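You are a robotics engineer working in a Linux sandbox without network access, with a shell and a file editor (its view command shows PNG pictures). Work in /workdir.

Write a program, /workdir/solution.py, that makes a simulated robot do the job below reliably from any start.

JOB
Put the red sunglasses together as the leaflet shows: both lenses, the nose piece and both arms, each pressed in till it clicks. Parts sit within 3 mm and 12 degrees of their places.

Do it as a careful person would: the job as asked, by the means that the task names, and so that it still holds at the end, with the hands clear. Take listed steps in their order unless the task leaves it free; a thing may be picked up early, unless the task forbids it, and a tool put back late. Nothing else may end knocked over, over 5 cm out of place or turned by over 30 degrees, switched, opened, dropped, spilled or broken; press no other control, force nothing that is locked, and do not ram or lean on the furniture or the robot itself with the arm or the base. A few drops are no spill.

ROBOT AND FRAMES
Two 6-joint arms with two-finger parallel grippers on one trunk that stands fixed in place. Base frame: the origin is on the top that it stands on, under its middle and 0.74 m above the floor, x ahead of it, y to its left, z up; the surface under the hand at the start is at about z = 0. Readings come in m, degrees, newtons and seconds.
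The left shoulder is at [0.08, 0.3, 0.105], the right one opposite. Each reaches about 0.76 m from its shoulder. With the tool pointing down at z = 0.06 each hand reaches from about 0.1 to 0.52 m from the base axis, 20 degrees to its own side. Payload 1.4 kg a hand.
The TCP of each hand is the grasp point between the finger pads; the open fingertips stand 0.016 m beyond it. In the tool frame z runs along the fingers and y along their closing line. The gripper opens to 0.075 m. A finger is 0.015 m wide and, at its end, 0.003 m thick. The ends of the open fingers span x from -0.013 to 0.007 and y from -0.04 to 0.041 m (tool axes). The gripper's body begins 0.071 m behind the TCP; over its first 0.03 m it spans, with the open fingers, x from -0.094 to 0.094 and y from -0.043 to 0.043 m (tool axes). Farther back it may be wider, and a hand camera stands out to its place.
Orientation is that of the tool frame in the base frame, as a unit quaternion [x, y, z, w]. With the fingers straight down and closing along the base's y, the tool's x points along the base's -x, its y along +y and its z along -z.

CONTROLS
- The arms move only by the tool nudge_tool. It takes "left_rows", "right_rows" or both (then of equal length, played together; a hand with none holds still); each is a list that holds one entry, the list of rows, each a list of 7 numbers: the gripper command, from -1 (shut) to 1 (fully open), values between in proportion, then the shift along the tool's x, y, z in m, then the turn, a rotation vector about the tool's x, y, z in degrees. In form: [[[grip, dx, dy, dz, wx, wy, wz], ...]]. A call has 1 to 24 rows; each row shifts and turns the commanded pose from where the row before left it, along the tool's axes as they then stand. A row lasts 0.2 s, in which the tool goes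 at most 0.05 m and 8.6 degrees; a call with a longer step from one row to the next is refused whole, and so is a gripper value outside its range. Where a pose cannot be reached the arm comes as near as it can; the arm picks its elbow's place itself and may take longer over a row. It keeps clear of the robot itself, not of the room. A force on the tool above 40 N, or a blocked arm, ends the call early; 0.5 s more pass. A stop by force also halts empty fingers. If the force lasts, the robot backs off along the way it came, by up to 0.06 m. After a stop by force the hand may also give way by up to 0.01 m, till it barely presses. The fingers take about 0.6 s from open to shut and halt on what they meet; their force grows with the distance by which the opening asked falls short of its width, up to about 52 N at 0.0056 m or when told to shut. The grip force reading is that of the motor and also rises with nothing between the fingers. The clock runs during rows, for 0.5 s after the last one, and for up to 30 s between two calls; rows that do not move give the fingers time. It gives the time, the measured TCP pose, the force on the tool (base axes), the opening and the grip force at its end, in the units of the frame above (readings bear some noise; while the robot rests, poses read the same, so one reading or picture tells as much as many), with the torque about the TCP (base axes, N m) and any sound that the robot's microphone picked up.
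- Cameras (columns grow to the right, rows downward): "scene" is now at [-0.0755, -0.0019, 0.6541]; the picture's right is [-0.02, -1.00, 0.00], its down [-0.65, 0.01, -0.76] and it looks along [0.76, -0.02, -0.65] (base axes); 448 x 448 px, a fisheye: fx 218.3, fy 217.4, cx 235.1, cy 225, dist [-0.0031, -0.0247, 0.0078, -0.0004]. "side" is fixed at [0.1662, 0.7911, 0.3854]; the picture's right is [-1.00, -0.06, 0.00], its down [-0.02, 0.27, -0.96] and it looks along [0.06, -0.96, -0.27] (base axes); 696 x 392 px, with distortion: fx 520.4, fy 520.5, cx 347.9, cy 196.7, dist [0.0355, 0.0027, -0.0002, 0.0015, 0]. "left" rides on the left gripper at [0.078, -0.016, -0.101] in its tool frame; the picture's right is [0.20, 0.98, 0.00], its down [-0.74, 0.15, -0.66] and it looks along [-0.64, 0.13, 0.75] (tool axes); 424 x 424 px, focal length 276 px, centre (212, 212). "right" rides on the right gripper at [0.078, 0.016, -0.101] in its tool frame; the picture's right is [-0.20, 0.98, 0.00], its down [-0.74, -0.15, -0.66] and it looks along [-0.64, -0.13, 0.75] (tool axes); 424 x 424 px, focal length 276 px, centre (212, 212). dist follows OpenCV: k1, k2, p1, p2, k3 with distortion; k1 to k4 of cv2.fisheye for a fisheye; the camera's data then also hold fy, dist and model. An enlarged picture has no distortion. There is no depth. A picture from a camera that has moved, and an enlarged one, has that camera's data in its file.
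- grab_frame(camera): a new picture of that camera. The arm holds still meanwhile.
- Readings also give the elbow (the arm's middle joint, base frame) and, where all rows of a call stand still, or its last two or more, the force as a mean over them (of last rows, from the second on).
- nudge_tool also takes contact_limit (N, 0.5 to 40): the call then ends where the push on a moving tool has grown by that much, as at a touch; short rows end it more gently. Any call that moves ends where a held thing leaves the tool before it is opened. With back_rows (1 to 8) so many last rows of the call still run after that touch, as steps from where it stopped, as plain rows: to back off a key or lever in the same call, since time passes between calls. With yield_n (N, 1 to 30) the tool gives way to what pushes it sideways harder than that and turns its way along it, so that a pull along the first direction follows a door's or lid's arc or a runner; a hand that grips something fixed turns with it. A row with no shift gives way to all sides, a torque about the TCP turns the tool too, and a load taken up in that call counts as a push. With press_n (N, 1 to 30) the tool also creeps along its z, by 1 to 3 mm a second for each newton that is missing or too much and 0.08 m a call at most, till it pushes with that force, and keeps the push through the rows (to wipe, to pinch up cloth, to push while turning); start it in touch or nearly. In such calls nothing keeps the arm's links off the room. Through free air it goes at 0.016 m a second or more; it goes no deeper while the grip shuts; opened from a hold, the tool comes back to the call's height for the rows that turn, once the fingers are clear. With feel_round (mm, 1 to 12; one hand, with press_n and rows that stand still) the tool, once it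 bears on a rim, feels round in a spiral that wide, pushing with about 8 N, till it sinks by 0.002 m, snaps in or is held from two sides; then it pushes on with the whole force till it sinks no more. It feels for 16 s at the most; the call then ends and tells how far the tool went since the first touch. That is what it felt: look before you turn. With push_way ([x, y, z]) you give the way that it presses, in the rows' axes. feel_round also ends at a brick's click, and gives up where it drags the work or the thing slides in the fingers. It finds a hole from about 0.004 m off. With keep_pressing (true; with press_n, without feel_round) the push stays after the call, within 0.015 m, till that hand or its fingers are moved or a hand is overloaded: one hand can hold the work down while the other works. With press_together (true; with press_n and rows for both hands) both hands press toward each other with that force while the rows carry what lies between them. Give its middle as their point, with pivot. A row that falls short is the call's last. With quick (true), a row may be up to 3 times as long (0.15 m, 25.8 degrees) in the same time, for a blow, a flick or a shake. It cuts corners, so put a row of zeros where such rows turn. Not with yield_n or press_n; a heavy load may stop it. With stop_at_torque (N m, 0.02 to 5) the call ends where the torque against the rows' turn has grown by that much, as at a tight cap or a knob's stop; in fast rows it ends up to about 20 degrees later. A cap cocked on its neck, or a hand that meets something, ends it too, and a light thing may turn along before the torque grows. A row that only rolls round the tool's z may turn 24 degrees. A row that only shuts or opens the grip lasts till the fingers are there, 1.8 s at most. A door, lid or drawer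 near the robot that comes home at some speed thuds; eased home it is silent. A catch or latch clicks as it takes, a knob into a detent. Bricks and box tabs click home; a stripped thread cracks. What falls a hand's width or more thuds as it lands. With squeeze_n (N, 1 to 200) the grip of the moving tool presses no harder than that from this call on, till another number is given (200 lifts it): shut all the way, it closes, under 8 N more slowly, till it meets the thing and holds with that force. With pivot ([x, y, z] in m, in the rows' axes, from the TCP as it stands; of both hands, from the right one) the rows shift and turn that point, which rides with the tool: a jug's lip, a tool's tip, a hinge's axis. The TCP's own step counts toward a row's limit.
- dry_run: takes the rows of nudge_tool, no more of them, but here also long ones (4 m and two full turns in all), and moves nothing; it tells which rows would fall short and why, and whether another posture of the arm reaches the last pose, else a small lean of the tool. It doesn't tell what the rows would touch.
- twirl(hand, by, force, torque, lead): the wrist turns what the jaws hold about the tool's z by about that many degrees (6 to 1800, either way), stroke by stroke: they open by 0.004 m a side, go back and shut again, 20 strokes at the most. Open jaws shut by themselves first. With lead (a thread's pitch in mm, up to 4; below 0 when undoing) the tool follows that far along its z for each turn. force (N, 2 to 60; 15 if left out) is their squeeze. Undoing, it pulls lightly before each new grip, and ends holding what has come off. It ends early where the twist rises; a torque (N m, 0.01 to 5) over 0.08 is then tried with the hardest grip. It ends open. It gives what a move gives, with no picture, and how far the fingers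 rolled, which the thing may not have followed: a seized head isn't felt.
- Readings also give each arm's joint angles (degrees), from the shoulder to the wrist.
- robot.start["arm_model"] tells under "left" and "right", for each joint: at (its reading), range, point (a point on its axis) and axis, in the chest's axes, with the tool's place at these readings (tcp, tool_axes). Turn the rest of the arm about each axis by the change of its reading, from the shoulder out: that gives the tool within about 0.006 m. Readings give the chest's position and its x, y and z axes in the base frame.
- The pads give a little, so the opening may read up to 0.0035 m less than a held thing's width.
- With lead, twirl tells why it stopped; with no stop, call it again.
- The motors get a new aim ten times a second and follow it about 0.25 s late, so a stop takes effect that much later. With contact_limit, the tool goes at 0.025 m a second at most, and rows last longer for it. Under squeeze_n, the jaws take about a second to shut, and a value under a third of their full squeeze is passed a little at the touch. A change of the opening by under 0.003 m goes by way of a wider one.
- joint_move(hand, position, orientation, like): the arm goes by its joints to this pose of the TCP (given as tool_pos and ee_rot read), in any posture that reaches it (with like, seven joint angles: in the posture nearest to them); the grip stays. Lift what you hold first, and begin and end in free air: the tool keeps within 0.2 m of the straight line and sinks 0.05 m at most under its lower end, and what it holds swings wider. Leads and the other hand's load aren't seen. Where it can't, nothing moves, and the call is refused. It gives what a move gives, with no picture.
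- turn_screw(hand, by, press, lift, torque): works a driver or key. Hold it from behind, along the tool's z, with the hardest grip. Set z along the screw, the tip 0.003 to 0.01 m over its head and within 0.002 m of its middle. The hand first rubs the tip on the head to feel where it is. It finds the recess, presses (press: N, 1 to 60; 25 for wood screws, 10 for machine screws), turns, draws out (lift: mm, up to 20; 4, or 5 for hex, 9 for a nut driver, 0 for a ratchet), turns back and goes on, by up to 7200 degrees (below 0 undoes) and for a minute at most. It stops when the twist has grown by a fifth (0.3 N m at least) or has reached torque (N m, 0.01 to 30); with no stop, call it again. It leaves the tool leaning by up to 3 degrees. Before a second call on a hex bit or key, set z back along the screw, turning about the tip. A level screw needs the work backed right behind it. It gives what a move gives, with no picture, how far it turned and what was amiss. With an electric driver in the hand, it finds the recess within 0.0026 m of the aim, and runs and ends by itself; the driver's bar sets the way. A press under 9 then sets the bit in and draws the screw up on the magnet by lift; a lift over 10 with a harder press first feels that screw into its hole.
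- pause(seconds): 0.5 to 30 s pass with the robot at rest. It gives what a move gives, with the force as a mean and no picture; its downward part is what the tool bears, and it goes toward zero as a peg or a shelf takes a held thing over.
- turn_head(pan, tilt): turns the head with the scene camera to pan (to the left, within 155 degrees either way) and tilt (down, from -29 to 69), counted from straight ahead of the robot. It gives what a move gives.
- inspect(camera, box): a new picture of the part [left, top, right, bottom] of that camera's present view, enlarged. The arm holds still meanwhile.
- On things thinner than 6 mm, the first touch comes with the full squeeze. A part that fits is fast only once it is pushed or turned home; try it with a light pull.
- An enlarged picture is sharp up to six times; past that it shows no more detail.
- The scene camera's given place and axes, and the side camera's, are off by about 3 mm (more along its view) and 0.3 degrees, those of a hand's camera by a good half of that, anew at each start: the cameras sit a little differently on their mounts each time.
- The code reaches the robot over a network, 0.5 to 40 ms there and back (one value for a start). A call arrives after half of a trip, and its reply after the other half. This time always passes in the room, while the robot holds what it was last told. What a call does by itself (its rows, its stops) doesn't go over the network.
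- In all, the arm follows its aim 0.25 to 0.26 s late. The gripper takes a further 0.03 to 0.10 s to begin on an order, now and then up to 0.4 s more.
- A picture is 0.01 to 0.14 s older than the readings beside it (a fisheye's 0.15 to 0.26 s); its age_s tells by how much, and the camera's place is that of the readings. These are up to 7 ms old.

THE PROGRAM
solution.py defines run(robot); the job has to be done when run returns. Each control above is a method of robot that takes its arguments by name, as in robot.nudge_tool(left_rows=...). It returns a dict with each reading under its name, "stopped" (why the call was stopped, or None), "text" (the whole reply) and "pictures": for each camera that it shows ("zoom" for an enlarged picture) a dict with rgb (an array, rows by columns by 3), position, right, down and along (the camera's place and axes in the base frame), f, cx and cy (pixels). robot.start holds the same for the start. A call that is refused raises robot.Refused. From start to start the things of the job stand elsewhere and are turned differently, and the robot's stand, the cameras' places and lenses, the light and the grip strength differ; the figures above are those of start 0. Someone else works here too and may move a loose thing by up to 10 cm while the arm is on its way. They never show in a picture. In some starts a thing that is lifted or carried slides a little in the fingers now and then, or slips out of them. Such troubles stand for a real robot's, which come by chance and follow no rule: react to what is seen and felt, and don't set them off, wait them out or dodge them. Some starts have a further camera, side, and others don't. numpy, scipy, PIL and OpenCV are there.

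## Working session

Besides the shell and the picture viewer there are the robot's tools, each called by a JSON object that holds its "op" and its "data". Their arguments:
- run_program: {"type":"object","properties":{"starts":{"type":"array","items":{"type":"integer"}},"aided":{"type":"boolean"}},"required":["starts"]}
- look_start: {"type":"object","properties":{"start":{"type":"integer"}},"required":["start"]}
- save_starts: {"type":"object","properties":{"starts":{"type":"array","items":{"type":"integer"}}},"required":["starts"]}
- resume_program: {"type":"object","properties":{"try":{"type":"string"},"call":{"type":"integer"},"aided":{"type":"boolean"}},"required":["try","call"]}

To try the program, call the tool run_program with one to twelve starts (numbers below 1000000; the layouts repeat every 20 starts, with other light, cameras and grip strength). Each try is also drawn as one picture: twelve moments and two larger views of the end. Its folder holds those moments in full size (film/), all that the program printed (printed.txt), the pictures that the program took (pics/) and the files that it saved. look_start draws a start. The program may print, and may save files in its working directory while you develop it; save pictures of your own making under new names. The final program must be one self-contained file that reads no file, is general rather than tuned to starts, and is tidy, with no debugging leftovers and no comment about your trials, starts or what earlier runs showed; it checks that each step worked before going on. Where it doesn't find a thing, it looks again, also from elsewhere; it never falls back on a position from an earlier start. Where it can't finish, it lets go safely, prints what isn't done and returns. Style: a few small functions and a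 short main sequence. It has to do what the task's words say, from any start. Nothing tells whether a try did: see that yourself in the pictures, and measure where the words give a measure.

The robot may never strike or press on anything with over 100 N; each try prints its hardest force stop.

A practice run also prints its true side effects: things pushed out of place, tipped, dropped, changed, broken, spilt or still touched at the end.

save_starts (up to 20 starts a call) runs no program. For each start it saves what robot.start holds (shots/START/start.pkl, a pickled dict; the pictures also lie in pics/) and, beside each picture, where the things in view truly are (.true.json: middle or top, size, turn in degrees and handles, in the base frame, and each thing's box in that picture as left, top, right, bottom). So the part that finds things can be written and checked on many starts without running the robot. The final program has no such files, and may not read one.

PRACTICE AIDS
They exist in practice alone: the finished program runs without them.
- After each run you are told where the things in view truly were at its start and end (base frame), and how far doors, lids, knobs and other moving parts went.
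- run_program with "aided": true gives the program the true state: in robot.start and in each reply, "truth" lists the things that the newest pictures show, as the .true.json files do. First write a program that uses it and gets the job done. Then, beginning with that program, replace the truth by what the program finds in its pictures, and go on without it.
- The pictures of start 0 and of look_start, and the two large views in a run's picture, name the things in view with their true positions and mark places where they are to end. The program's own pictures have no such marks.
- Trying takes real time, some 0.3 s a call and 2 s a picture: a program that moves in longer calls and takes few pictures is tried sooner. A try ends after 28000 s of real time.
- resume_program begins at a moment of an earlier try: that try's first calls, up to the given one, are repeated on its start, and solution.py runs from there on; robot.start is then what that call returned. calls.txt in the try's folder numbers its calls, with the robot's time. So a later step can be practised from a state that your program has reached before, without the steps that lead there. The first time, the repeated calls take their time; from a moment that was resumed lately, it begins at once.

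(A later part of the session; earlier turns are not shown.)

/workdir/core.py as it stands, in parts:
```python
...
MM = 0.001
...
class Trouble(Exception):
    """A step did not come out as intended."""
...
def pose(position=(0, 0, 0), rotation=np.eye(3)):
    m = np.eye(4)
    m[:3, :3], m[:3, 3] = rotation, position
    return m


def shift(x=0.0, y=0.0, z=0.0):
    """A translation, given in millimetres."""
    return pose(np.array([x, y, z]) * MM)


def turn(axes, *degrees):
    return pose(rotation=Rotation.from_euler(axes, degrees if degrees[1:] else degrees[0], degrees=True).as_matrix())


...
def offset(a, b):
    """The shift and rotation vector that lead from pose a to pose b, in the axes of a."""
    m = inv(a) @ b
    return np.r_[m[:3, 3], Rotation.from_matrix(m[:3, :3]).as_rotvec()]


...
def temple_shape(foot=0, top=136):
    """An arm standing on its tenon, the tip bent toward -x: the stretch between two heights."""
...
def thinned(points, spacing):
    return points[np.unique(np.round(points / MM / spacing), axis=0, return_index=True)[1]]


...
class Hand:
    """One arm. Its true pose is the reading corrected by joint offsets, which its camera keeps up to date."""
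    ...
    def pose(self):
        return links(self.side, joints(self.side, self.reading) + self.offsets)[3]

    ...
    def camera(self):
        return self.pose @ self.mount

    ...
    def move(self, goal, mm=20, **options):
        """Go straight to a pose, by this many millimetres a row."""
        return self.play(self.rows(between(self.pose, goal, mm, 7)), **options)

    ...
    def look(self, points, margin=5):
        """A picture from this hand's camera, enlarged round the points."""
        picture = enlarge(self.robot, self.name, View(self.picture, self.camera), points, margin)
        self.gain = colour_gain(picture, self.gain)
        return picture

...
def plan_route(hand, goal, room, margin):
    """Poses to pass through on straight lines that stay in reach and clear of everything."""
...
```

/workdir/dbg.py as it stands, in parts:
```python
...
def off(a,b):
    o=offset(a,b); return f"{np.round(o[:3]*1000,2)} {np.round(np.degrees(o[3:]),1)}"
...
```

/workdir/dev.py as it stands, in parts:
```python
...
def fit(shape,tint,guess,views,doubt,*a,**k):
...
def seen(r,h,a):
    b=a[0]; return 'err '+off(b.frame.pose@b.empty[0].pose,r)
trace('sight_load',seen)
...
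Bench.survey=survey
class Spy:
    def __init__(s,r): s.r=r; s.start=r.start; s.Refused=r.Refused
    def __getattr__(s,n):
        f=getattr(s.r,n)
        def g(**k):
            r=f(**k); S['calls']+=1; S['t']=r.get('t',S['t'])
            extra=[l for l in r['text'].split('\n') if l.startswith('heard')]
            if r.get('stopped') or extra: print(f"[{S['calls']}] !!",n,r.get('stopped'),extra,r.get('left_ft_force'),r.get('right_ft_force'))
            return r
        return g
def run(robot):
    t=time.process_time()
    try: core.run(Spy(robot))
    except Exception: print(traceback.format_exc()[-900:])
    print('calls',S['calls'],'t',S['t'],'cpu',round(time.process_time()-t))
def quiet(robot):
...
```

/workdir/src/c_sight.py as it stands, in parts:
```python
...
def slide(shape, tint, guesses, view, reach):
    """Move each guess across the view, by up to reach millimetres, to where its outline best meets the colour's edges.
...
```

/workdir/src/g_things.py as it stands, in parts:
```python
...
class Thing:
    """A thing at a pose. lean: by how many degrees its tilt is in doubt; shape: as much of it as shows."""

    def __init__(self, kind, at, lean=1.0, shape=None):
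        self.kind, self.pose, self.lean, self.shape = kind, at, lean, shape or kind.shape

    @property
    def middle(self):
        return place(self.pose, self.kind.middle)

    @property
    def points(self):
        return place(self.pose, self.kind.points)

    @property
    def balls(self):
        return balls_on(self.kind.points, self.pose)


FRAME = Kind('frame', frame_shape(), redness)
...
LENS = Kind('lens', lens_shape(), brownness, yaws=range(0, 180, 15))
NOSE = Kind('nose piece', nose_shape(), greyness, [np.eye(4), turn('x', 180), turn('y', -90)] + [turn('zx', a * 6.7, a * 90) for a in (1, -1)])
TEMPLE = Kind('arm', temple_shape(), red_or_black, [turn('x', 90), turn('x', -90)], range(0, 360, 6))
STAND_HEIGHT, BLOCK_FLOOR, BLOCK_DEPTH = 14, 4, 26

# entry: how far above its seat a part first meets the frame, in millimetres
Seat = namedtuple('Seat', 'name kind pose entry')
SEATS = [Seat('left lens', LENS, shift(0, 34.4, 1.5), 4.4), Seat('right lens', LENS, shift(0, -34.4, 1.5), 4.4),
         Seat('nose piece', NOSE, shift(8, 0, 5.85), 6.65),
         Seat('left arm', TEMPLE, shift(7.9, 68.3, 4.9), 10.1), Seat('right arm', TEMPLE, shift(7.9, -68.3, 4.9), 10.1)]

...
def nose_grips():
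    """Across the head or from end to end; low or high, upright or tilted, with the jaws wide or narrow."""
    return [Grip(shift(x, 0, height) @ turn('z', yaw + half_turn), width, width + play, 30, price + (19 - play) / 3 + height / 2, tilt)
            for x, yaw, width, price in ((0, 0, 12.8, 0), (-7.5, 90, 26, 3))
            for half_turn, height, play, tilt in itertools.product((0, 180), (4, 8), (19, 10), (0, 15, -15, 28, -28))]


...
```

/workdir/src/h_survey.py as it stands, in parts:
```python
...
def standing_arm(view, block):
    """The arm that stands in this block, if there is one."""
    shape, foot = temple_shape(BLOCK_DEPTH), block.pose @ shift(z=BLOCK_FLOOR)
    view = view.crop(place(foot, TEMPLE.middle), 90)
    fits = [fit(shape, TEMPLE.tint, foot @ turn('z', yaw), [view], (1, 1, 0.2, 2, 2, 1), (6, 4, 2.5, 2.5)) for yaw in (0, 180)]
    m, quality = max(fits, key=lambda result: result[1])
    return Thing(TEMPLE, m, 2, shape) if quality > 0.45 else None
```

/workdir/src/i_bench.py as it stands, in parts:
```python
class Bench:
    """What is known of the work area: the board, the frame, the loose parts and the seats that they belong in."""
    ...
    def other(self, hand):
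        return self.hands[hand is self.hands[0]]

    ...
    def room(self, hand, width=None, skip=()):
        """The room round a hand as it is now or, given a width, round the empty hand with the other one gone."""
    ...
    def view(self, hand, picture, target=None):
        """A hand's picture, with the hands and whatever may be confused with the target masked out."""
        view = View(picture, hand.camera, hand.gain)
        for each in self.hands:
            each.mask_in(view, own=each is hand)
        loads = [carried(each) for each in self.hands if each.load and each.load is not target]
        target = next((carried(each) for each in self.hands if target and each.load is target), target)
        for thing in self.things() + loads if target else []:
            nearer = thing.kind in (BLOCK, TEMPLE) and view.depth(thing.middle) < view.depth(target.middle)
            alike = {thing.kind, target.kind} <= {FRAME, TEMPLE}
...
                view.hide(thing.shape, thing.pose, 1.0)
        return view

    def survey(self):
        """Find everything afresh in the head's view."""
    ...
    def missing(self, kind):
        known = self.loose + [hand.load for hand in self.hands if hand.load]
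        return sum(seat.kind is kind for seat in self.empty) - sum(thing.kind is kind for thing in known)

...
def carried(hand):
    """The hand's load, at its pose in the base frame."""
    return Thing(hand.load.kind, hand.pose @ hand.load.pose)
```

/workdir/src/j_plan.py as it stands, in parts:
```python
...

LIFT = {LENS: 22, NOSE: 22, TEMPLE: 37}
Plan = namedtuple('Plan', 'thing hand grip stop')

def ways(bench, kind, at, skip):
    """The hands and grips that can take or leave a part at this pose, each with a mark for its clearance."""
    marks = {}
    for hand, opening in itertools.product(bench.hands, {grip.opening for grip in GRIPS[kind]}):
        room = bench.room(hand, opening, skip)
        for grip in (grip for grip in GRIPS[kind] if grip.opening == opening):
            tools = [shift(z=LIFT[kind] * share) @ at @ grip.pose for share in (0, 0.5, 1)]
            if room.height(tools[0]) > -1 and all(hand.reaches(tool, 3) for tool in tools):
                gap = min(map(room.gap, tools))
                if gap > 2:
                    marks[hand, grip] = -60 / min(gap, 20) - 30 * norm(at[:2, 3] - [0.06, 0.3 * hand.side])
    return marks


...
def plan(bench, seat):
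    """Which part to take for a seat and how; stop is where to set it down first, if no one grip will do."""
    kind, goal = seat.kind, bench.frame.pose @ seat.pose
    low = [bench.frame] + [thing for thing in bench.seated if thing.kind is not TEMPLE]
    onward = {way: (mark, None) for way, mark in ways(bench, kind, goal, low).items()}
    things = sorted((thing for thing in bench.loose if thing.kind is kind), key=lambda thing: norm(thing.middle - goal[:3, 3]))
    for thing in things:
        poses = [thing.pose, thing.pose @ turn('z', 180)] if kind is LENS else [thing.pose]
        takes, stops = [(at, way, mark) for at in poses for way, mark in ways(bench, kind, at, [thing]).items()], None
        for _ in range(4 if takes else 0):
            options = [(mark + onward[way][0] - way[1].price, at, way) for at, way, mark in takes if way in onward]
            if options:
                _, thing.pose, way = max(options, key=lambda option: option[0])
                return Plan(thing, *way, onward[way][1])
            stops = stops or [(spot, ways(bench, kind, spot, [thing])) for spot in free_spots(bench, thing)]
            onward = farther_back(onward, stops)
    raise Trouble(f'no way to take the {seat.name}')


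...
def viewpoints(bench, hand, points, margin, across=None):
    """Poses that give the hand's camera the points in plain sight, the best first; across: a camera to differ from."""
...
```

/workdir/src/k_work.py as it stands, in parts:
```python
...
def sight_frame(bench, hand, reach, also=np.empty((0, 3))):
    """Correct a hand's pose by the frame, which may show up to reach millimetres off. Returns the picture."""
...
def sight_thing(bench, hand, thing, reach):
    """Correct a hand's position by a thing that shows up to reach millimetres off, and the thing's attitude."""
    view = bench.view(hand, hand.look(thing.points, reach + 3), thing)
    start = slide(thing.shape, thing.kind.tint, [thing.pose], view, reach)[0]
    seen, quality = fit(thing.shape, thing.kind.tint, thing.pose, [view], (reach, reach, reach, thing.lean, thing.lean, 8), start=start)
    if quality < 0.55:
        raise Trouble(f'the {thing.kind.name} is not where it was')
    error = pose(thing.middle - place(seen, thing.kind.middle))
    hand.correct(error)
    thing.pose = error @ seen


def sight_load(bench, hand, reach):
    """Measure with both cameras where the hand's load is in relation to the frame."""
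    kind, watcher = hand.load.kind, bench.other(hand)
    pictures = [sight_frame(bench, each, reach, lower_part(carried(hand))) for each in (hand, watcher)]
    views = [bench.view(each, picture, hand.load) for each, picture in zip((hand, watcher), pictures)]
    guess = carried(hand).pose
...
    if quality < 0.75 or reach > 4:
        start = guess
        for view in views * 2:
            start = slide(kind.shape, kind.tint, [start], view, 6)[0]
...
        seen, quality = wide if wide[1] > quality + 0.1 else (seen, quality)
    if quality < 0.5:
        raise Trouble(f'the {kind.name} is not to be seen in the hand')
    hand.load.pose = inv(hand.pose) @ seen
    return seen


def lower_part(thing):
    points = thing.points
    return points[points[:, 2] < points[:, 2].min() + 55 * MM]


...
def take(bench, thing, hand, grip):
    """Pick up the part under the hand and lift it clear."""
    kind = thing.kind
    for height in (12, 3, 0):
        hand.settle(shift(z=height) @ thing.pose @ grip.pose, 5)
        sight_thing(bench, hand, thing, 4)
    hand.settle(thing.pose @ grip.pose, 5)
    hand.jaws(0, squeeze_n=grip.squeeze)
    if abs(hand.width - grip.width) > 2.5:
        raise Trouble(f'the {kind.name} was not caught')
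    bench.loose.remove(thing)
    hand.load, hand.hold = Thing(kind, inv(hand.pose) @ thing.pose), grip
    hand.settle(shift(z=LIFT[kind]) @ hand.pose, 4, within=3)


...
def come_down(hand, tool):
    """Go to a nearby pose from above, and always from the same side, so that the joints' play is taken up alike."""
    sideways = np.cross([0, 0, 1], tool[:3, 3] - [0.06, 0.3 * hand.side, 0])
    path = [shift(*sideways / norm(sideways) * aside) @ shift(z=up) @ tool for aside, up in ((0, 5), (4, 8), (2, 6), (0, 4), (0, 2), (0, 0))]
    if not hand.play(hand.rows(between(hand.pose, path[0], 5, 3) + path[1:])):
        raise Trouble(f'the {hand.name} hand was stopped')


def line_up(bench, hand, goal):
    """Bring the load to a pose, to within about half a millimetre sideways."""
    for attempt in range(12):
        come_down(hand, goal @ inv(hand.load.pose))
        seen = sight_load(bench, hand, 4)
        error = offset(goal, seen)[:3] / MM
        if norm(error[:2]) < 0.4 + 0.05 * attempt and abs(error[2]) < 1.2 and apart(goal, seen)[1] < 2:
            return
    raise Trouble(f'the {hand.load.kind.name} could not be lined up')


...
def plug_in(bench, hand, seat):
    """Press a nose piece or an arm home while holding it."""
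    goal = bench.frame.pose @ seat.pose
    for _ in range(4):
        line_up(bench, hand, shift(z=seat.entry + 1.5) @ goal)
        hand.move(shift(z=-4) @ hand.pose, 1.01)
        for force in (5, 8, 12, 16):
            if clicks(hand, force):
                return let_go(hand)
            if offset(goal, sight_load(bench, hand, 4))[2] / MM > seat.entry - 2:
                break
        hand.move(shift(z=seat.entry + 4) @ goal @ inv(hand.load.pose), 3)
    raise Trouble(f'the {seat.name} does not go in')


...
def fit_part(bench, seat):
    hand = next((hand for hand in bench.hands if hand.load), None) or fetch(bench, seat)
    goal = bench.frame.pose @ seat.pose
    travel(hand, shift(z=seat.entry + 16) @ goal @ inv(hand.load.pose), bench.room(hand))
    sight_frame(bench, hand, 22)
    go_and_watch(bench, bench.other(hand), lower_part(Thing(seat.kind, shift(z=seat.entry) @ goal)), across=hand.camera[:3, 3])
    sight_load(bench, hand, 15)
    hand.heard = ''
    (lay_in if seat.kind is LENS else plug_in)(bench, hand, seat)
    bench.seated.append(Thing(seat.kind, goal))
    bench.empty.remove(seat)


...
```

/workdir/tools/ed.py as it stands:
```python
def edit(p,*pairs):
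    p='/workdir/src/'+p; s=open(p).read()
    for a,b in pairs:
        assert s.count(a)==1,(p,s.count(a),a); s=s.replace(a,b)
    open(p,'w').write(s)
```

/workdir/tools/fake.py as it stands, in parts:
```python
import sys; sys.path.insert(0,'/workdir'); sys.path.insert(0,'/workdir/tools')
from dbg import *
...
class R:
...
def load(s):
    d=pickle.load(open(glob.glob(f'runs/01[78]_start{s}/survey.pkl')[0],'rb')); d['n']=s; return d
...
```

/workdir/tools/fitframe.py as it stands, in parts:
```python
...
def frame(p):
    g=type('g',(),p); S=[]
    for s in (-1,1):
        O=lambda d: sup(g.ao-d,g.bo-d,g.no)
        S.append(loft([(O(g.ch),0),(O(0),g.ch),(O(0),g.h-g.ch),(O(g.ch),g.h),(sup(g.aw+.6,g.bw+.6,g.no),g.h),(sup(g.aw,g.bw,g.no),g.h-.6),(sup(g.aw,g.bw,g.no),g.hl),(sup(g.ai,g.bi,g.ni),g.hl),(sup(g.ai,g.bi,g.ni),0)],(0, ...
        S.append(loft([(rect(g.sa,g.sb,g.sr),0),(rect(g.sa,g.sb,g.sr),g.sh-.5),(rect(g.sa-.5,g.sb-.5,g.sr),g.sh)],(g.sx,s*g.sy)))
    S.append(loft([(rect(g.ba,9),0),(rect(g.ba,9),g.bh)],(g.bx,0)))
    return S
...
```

View /workdir/view/a.png

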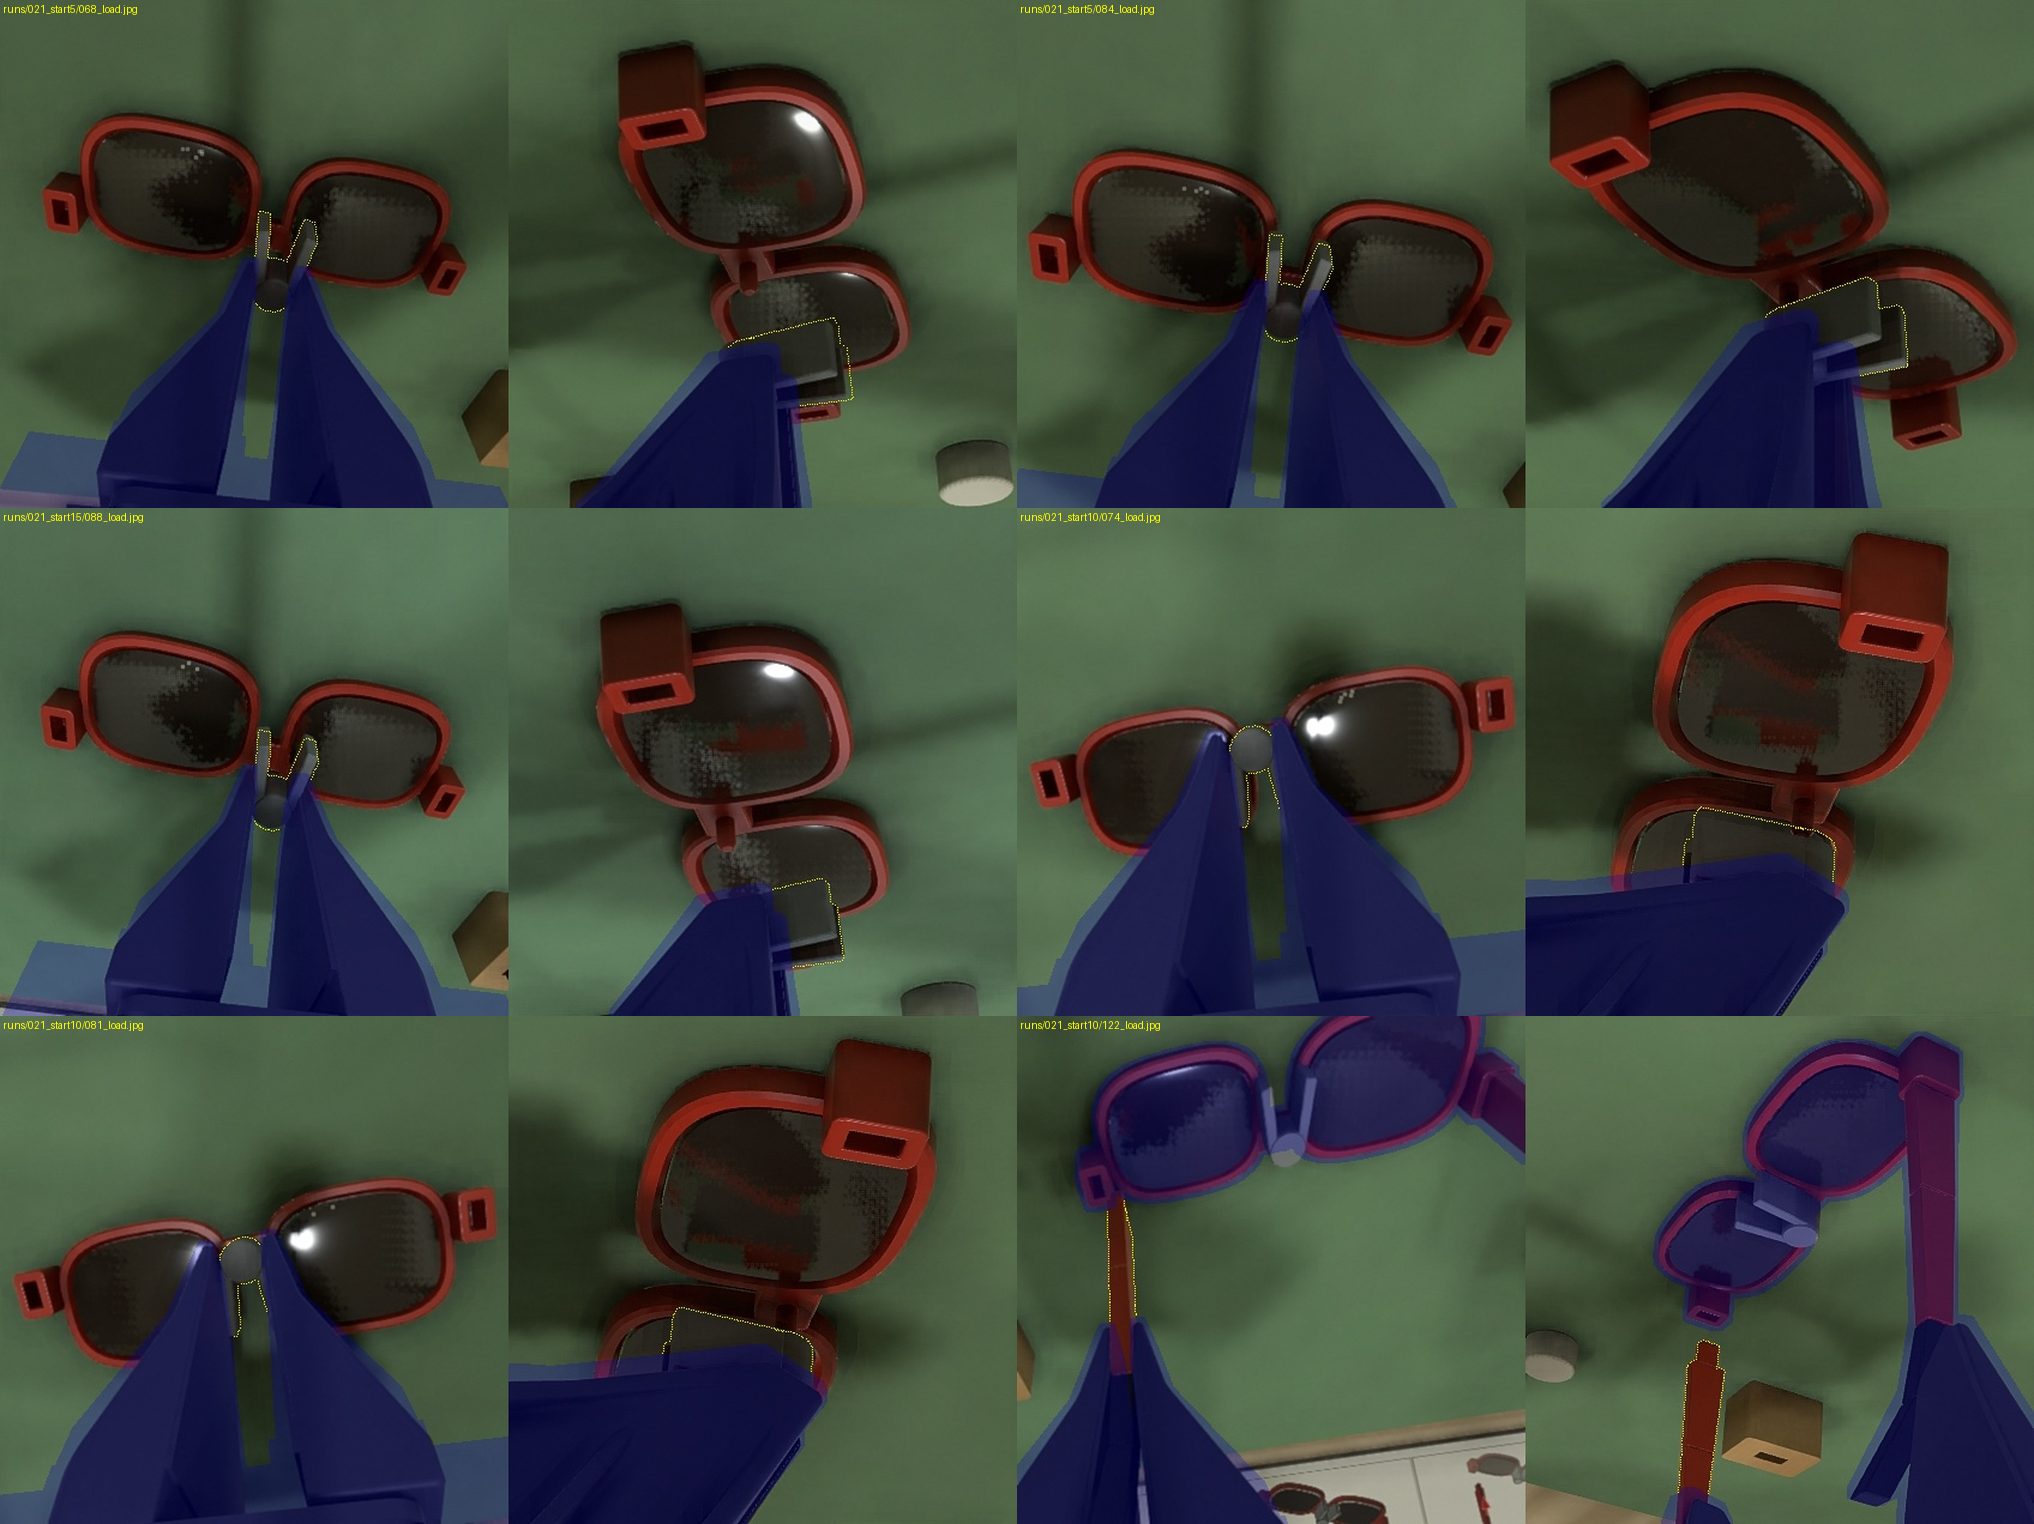

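View /workdir/view/b.png

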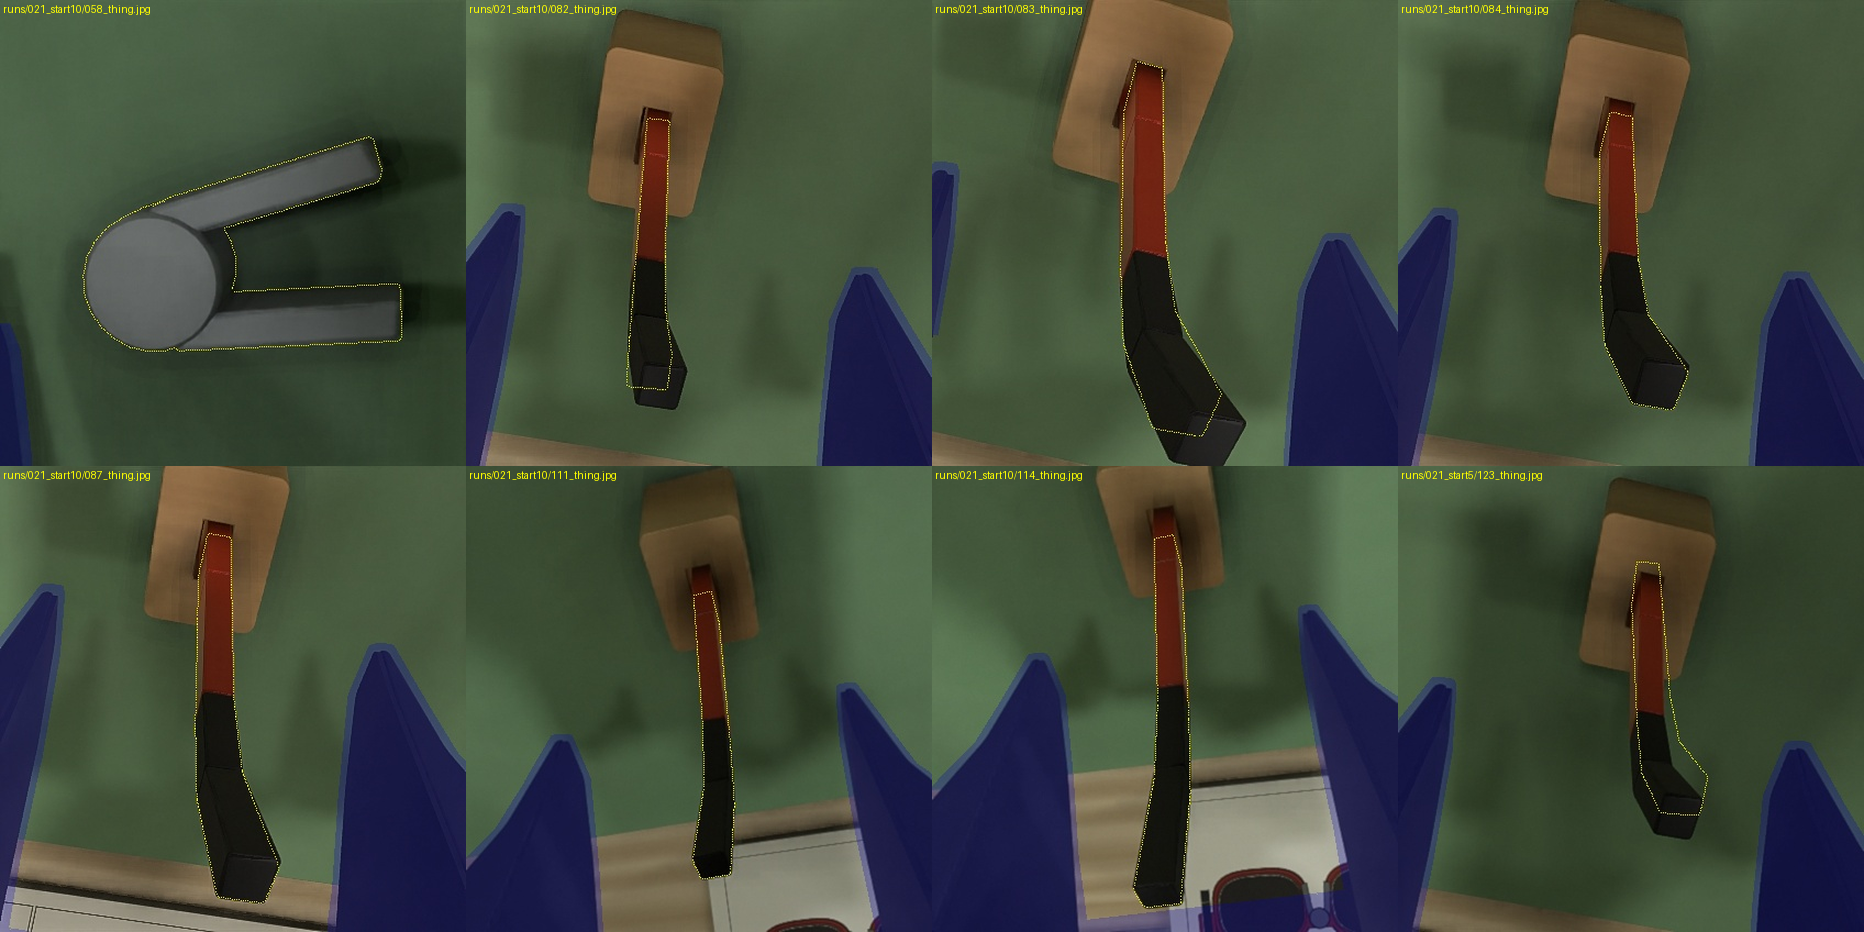

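```bash
cd /workdir; python - <<'E'
import sys; sys.path.insert(0,'/workdir/tools')
from ed import edit
edit('g_things.py',
('''    """A thing at a pose. lean: by how many degrees its tilt is in doubt; shape: as much of it as shows."""

    def __init__(self, kind, at, lean=1.0, shape=None):
        self.kind, self.pose, self.lean, self.shape = kind, at, lean, shape or kind.shape
''','''    """A thing at a pose. lean: by how many degrees its tilt is in doubt; block: the block that it stands in."""

    def __init__(self, kind, at, lean=1.0, block=None):
        self.kind, self.pose, self.lean, self.block = kind, at, lean, block
        self.shape = temple_shape(BLOCK_DEPTH) if block else kind.shape
'''),
('''# entry: how far above its seat a part first meets the frame, in millimetres
Seat = namedtuple('Seat', 'name kind pose entry')
SEATS = [Seat('left lens', LENS, shift(0, 34.4, 1.5), 4.4), Seat('right lens', LENS, shift(0, -34.4, 1.5), 4.4),
         Seat('nose piece', NOSE, shift(8, 0, 5.85), 6.65),
         Seat('left arm', TEMPLE, shift(7.9, 68.3, 4.9), 10.1), Seat('right arm', TEMPLE, shift(7.9, -68.3, 4.9), 10.1)]''',
'''# Heights over the seat in millimetres. entry: where a part meets the frame; clear: where it shows against the board.
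Seat = namedtuple('Seat', 'name kind pose entry clear')
SEATS = [Seat('left lens', LENS, shift(0, 34.4, 1.5), 4.4, 30), Seat('right lens', LENS, shift(0, -34.4, 1.5), 4.4, 30),
         Seat('nose piece', NOSE, shift(8, 0, 5.85), 6.65, 42),
         Seat('left arm', TEMPLE, shift(7.9, 68.3, 4.9), 10.1, 26), Seat('right arm', TEMPLE, shift(7.9, -68.3, 4.9), 10.1, 26)]'''),
('''            for x, yaw, width, price in ((0, 0, 12.8, 0), (-7.5, 90, 26, 3))
            for half_turn, height, play, tilt in itertools.product((0, 180), (4, 8), (19, 10), (0, 15, -15, 28, -28))]''',
'''            for x, yaw, width, price, heights, tilts in ((0, 0, 13.2, 0, (4, 7), (0, 15, -15, 28, -28)), (-7.5, 90, 26, 6, (3,), (0, 12, -12)))
            for half_turn, height, play, tilt in itertools.product((0, 180), heights, (19, 10), tilts)]'''))
edit('h_survey.py',("Thing(TEMPLE, m, 2, shape)","Thing(TEMPLE, m, block=block)"))
edit('i_bench.py',("            if thing is not target and (nearer or alike or target.kind is FRAME):","            if thing is not target and (nearer or alike or target.kind is FRAME or thing.block is target):"))
edit('j_plan.py',("LIFT = {LENS: 22, NOSE: 22, TEMPLE: 37}","LIFT = {LENS: 25, NOSE: 25, TEMPLE: 37}"),
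("def ways(bench, kind, at, skip):","def ways(bench, kind, at, skip, lift=0):"),
("shift(z=LIFT[kind] * share)","shift(z=(lift or LIFT[kind]) * share)"),
("ways(bench, kind, goal, low).items()","ways(bench, kind, goal, low, seat.clear).items()"))
s=open('/workdir/src/k_work.py').read()
a=s.index('def sight_load'); b=s.index('def lower_part')
s=s[:a]+'''def sight_load(bench, hand, reach, enough):
    """Measure with both cameras where the load is in relation to the frame. Returns whether it showed well enough."""
    kind, watcher = hand.load.kind, bench.other(hand)
    pictures = [sight_frame(bench, each, reach, lower_part(carried(hand))) for each in (hand, watcher)]
    views = [bench.view(each, picture, hand.load) for each, picture in zip((hand, watcher), pictures)]
    start = guess = carried(hand).pose
    seen, quality = fit(kind.shape, kind.tint, guess, views, (0.5,) * 6, (2, 1.5, 1, 0.7, 0.5, 0.5))
    if quality < 0.85:
        for view in views * 2:
            start = slide(kind.shape, kind.tint, [start], view, 6)[0]
        wide = fit(kind.shape, kind.tint, guess, views, (4,) * 6, (4, 3, 2, 1.5, 1, 0.7, 0.5, 0.5), start)
        seen, quality = wide if wide[1] > quality + 0.1 else (seen, quality)
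    if quality > enough:
        hand.load.pose = inv(hand.pose) @ seen
    return quality > enough


'''+s[b:]
open('/workdir/src/k_work.py','w').write(s)
edit('k_work.py',
('''    view = bench.view(hand, hand.look(thing.points, reach + 3), thing)
''','''    thing = thing.block or thing
    view = bench.view(hand, hand.look(thing.points, reach + 3), thing)
'''),
('''def line_up(bench, hand, goal):
    """Bring the load to a pose, to within about half a millimetre sideways."""
    for attempt in range(12):
        come_down(hand, goal @ inv(hand.load.pose))
        seen = sight_load(bench, hand, 4)
        error = offset(goal, seen)[:3] / MM
''','''def line_up(bench, hand, seat):
    """Measure the load well over its seat, then bring it just short of it, to within about half a millimetre sideways."""
    goal = bench.frame.pose @ seat.pose @ shift(z=seat.entry + 1.5)
    if not sight_load(bench, hand, 15, 0.5):
        raise Trouble(f'the {seat.name} is not to be seen in the hand')
    for attempt in range(12):
        come_down(hand, goal @ inv(hand.load.pose))
        sight_load(bench, hand, 4, 0.78)
        seen = carried(hand).pose
        error = offset(goal, seen)[:3] / MM
'''),
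("the {hand.load.kind.name} could not be lined up","the {seat.name} could not be lined up"),
("        line_up(bench, hand, shift(z=seat.entry + 1.5) @ goal)\n        hand.move(shift(z=-4)","        line_up(bench, hand, seat)\n        hand.move(shift(z=-4)"),
("    line_up(bench, hand, shift(z=seat.entry + 1.5) @ goal)\n","    line_up(bench, hand, seat)\n"),
('''            if offset(goal, sight_load(bench, hand, 4))[2] / MM > seat.entry - 2:
                break
        hand.move(shift(z=seat.entry + 4) @ goal @ inv(hand.load.pose), 3)''','''            sight_load(bench, hand, 4, 0.78)
            if offset(goal, carried(hand).pose)[2] / MM > seat.entry - 2:
                break
        hand.move(shift(z=seat.clear) @ goal @ inv(hand.load.pose), 4)'''),
("shift(z=seat.entry + 16) @ goal","shift(z=seat.clear) @ goal"),
("    sight_load(bench, hand, 15)\n",""),
("was not caught')","was not caught (width {hand.width:.1f} mm)')"))
E
sh tools/build.sh
python - <<'E'
s=open('/workdir/dev.py').read()
s=s.replace("return 'err '+off(b.frame.pose@b.empty[0].pose,r)","return f'{r} err '+off(b.frame.pose@b.empty[0].pose,carried(h).pose)")
s=s.replace("class Spy:","""_correct=Hand.correct; LOG=[]
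def correct(h,e):
    _correct(h,e); fr=sys._getframe(1); LOG.append((h.side,h.reading,h.pose,fr.f_code.co_name,fr.f_locals.get('quality'),fr.f_locals.get('reach'),h.mount,getattr(fr.f_locals.get('thing'),'kind',FRAME).name))
Hand.correct=correct
class Spy:""").replace("    print('calls',","    pickle.dump(LOG,open('sync.pkl','wb'))\n    print('calls',")
open('/workdir/dev.py','w').write(s)
E
cat >> tools/fake.py <<'E'
def put(h,m,width=None):
    h.reply=dict(h.reply,**{h.name+'_tool_pos':m[:3,3],h.name+'_ee_rot':Rotation.from_matrix(m[:3,:3]).as_quat()})
    if width: h.reply[h.name+'_width']=width*MM
E
cat > tools/viewtest.py <<'E'
import sys; sys.path.insert(0,'/workdir/tools')
from fake import *
for s in map(int,sys.argv[1:]):
    d=load(s); b=Bench(R(d)); b.survey(); homes=[h.pose for h in b.hands]; print(s,np.round(b.frame.middle[:2]*1000),end=' ')
    if b.missing(NOSE):
        T=[t for t in d['truth'] if t['name']=='nose piece'][0]; b.loose.append(Thing(NOSE,pose([*T['centre'][:2],.008])@turn('z',T['yaw']+90)@shift(7.6)))
    for seat in SEATS:
        for h,m in zip(b.hands,homes): put(h,m,75); h.load=None
        p=plan(b,seat); goal=b.frame.pose@seat.pose; t0=time.time()
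        def route(h,g,m=14):
            try: r=len(plan_route(h,g,b.room(h),m))
            except Trouble: r='X'
            return r
        for k in range(3):
            put(p.hand,homes[p.hand.side<0],p.grip.opening); hov=shift(z=25)@p.thing.pose@p.grip.pose
            r1=route(p.hand,hov); put(p.hand,shift(z=LIFT[seat.kind])@p.thing.pose@p.grip.pose,p.grip.width)
            b.loose.remove(p.thing); p.hand.load=Thing(seat.kind,inv(p.grip.pose))
            if p.stop is None: break
            print('stop',r1,route(p.hand,shift(z=16)@p.stop@p.grip.pose),end=' '); b.loose.append(Thing(seat.kind,p.stop)); put(p.hand,homes[p.hand.side<0],75); p.hand.load=None; p=plan(b,seat)
        h=p.hand; o=b.other(h); tool=shift(z=seat.clear)@goal@p.grip.pose; r2=route(h,tool); put(h,tool)
        V=viewpoints(b,o,thinned(lower_part(Thing(seat.kind,shift(z=seat.entry)@goal)),12),18,h.camera[:3,3]); r3='-'; e=''
        if V:
            r3=route(o,V[0],18); put(o,V[0]); e=o.camera[:3,3]-goal[:3,3]; e=f'az{np.degrees(np.arctan2(e[1],e[0])):.0f} el{np.degrees(np.arcsin(e[2]/norm(e))):.0f} d{norm(e)*1000:.0f}'
        h.load=None; b.seated.append(Thing(seat.kind,goal)); put(h,shift(z=22)@goal@p.grip.pose,p.grip.opening)
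        print(f'| {h.name[0]} {r1}{r2}{r3}{route(o,homes[o.side<0])}{route(h,homes[h.side<0])} v{len(V)} {e} {time.time()-t0:.0f}s',end=' ',flush=True)
    print()
E
python tools/viewtest.py 0 3
```

```text
0 [226. -78.] | l 21X42 v2 az-143 el28 d327 8s | r 23112 v4 az99 el28 d393 4s | r 21232 v1 az130 el29 d399 3s | l 22322 v4 az-83 el32 d336 3s | r 22112 v4 az84 el31 d403 1s 
3 [280.  67.] | l 31112 v6 az-83 el28 d394 2s | r 21222 v7 az99 el28 d392 2s | l 21112 v10 az-85 el29 d394 5s | l 22332 v7 az-84 el32 d334 4s | r 22112 v4 az114 el31 d404 2s 
```

{"op": "run_program", "data": {"starts": [5,15,10,13]}}

```text
start 5: the program ran to its end; ended at 294 s after 267 calls; force stops 0; side effects: none; picture: runs/022_start5/film.png
truly, at the start (base frame, m): dark lens middle [0.244, 0.17, 0.024], turned -90.0 degrees; sunglasses arm middle [0.347, 0.162, 0.08], turned -90.0 degrees; dark lens middle [0.244, -0.13, 0.024], turned -90.0 degrees; sunglasses arm middle [0.347, -0.118, 0.08], turned -90.0 degrees; nose piece middle [0.414, 0.052, 0.015], turned 126.0 degrees; leaflet middle [0.627, 0.129, 0.133], turned -92.0 degrees; green work board middle [0.334, 0.02, 0.019], turned -90.0 degrees; sunglasses frame middle [0.274, 0.02, 0.016], turned -90.0 degrees
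truly, at the end (base frame, m): dark lens middle [0.274, 0.053, 0.012], turned -91.0 degrees; sunglasses arm middle [0.274, 0.087, 0.081], turned -90.0 degrees; dark lens middle [0.274, -0.016, 0.012], turned -90.0 degrees; sunglasses arm middle [0.274, -0.05, 0.081], turned -89.0 degrees; nose piece middle [0.275, 0.019, 0.021], turned -90.0 degrees; leaflet middle [0.627, 0.129, 0.133], turned -92.0 degrees; green work board middle [0.334, 0.02, 0.019], turned -90.0 degrees; sunglasses frame middle [0.274, 0.019, 0.016], turned -90.0 degrees
All five parts have clicked in.
calls 267 t 294.1 cpu 24

start 15: the program ran to its end; ended at 302 s after 284 calls; force stops 0; side effects: none; picture: runs/022_start15/film.png
truly, at the start (base frame, m): dark lens middle [0.244, 0.17, 0.024], turned -90.0 degrees; sunglasses arm middle [0.347, 0.162, 0.08], turned -90.0 degrees; dark lens middle [0.244, -0.13, 0.024], turned -90.0 degrees; sunglasses arm middle [0.347, -0.118, 0.08], turned -90.0 degrees; nose piece middle [0.329, -0.011, 0.015], turned -35.0 degrees; green work board middle [0.334, 0.02, 0.019], turned -90.0 degrees; sunglasses frame middle [0.274, 0.02, 0.016], turned -90.0 degrees; leaflet middle [0.626, 0.05, 0.133], turned -92.0 degrees
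truly, at the end (base frame, m): dark lens middle [0.275, 0.054, 0.012], turned -92.0 degrees; sunglasses arm middle [0.275, 0.088, 0.081], turned -90.0 degrees; dark lens middle [0.274, -0.015, 0.012], turned -90.0 degrees; sunglasses arm middle [0.275, -0.049, 0.081], turned -91.0 degrees; nose piece middle [0.275, 0.02, 0.021], turned -92.0 degrees; green work board middle [0.334, 0.02, 0.019], turned -90.0 degrees; sunglasses frame middle [0.274, 0.019, 0.016], turned -90.0 degrees; leaflet middle [0.626, 0.05, 0.133], turned -92.0 degrees
All five parts have clicked in.
calls 284 t 302.0 cpu 24

start 10: the program ran to its end; ended at 247 s after 240 calls; force stops 0; side effects: none; picture: runs/022_start10/film.png
truly, at the start (base frame, m): dark lens middle [0.244, 0.17, 0.024], turned -90.0 degrees; sunglasses arm middle [0.347, 0.162, 0.08], turned -90.0 degrees; dark lens middle [0.244, -0.13, 0.024], turned -90.0 degrees; sunglasses arm middle [0.347, -0.118, 0.08], turned -90.0 degrees; nose piece middle [0.296, -0.153, 0.015], turned 92.0 degrees; green work board middle [0.334, 0.02, 0.019], turned -90.0 degrees; sunglasses frame middle [0.274, 0.02, 0.016], turned -90.0 degrees; leaflet middle [0.627, 0.05, 0.133], turned -91.0 degrees
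truly, at the end (base frame, m): dark lens middle [0.274, 0.054, 0.012], turned -91.0 degrees; sunglasses arm middle [0.347, 0.162, 0.08], turned -90.0 degrees; dark lens middle [0.273, -0.015, 0.012], turned -92.0 degrees; sunglasses arm middle [0.347, -0.118, 0.08], turned -90.0 degrees; nose piece middle [0.3, -0.154, 0.015], turned 82.0 degrees; green work board middle [0.334, 0.02, 0.019], turned -90.0 degrees; sunglasses frame middle [0.274, 0.02, 0.016], turned -91.0 degrees; leaflet middle [0.627, 0.05, 0.133], turned -91.0 degrees
Trying again: no way to take the nose piece.
Trying again: no way to take the nose piece.
Trying again: no way to take the nose piece.
Trying again: no way to take the nose piece.
Trying again: no way to take the nose piece.
Not fitted: nose piece, left arm, right arm
calls 240 t 246.0 cpu 48

start 13: the program ran to its end; ended at 396 s after 375 calls; force stops 0; side effects: none; picture: runs/022_start13/film.png
truly, at the start (base frame, m): dark lens middle [0.244, 0.12, 0.024], turned -90.0 degrees; sunglasses arm middle [0.347, 0.112, 0.08], turned -90.0 degrees; dark lens middle [0.244, -0.18, 0.024], turned -90.0 degrees; sunglasses arm middle [0.347, -0.168, 0.08], turned -90.0 degrees; nose piece middle [0.283, 0.208, 0.015], turned -69.0 degrees; green work board middle [0.334, -0.03, 0.019], turned -90.0 degrees; sunglasses frame middle [0.274, -0.03, 0.016], turned -90.0 degrees; leaflet middle [0.626, -0.067, 0.133], turned -91.0 degrees; folded grey t-shirt middle [0.15, 0.648, 0.029], turned -89.0 degrees
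truly, at the end (base frame, m): dark lens middle [0.273, 0.005, 0.012], turned -90.0 degrees; sunglasses arm middle [0.274, 0.039, 0.081], turned -89.0 degrees; dark lens middle [0.274, -0.064, 0.012], turned -90.0 degrees; sunglasses arm middle [0.275, -0.098, 0.081], turned -89.0 degrees; nose piece middle [0.275, -0.03, 0.021], turned -90.0 degrees; green work board middle [0.334, -0.03, 0.019], turned -90.0 degrees; sunglasses frame middle [0.274, -0.03, 0.016], turned -89.0 degrees; leaflet middle [0.626, -0.067, 0.133], turned -91.0 degrees; folded grey t-shirt middle [0.15, 0.648, 0.029], turned -89.0 degrees
Trying again: the left lens could not be lined up.
All five parts have clicked in.
calls 375 t 395.9 cpu 41
```

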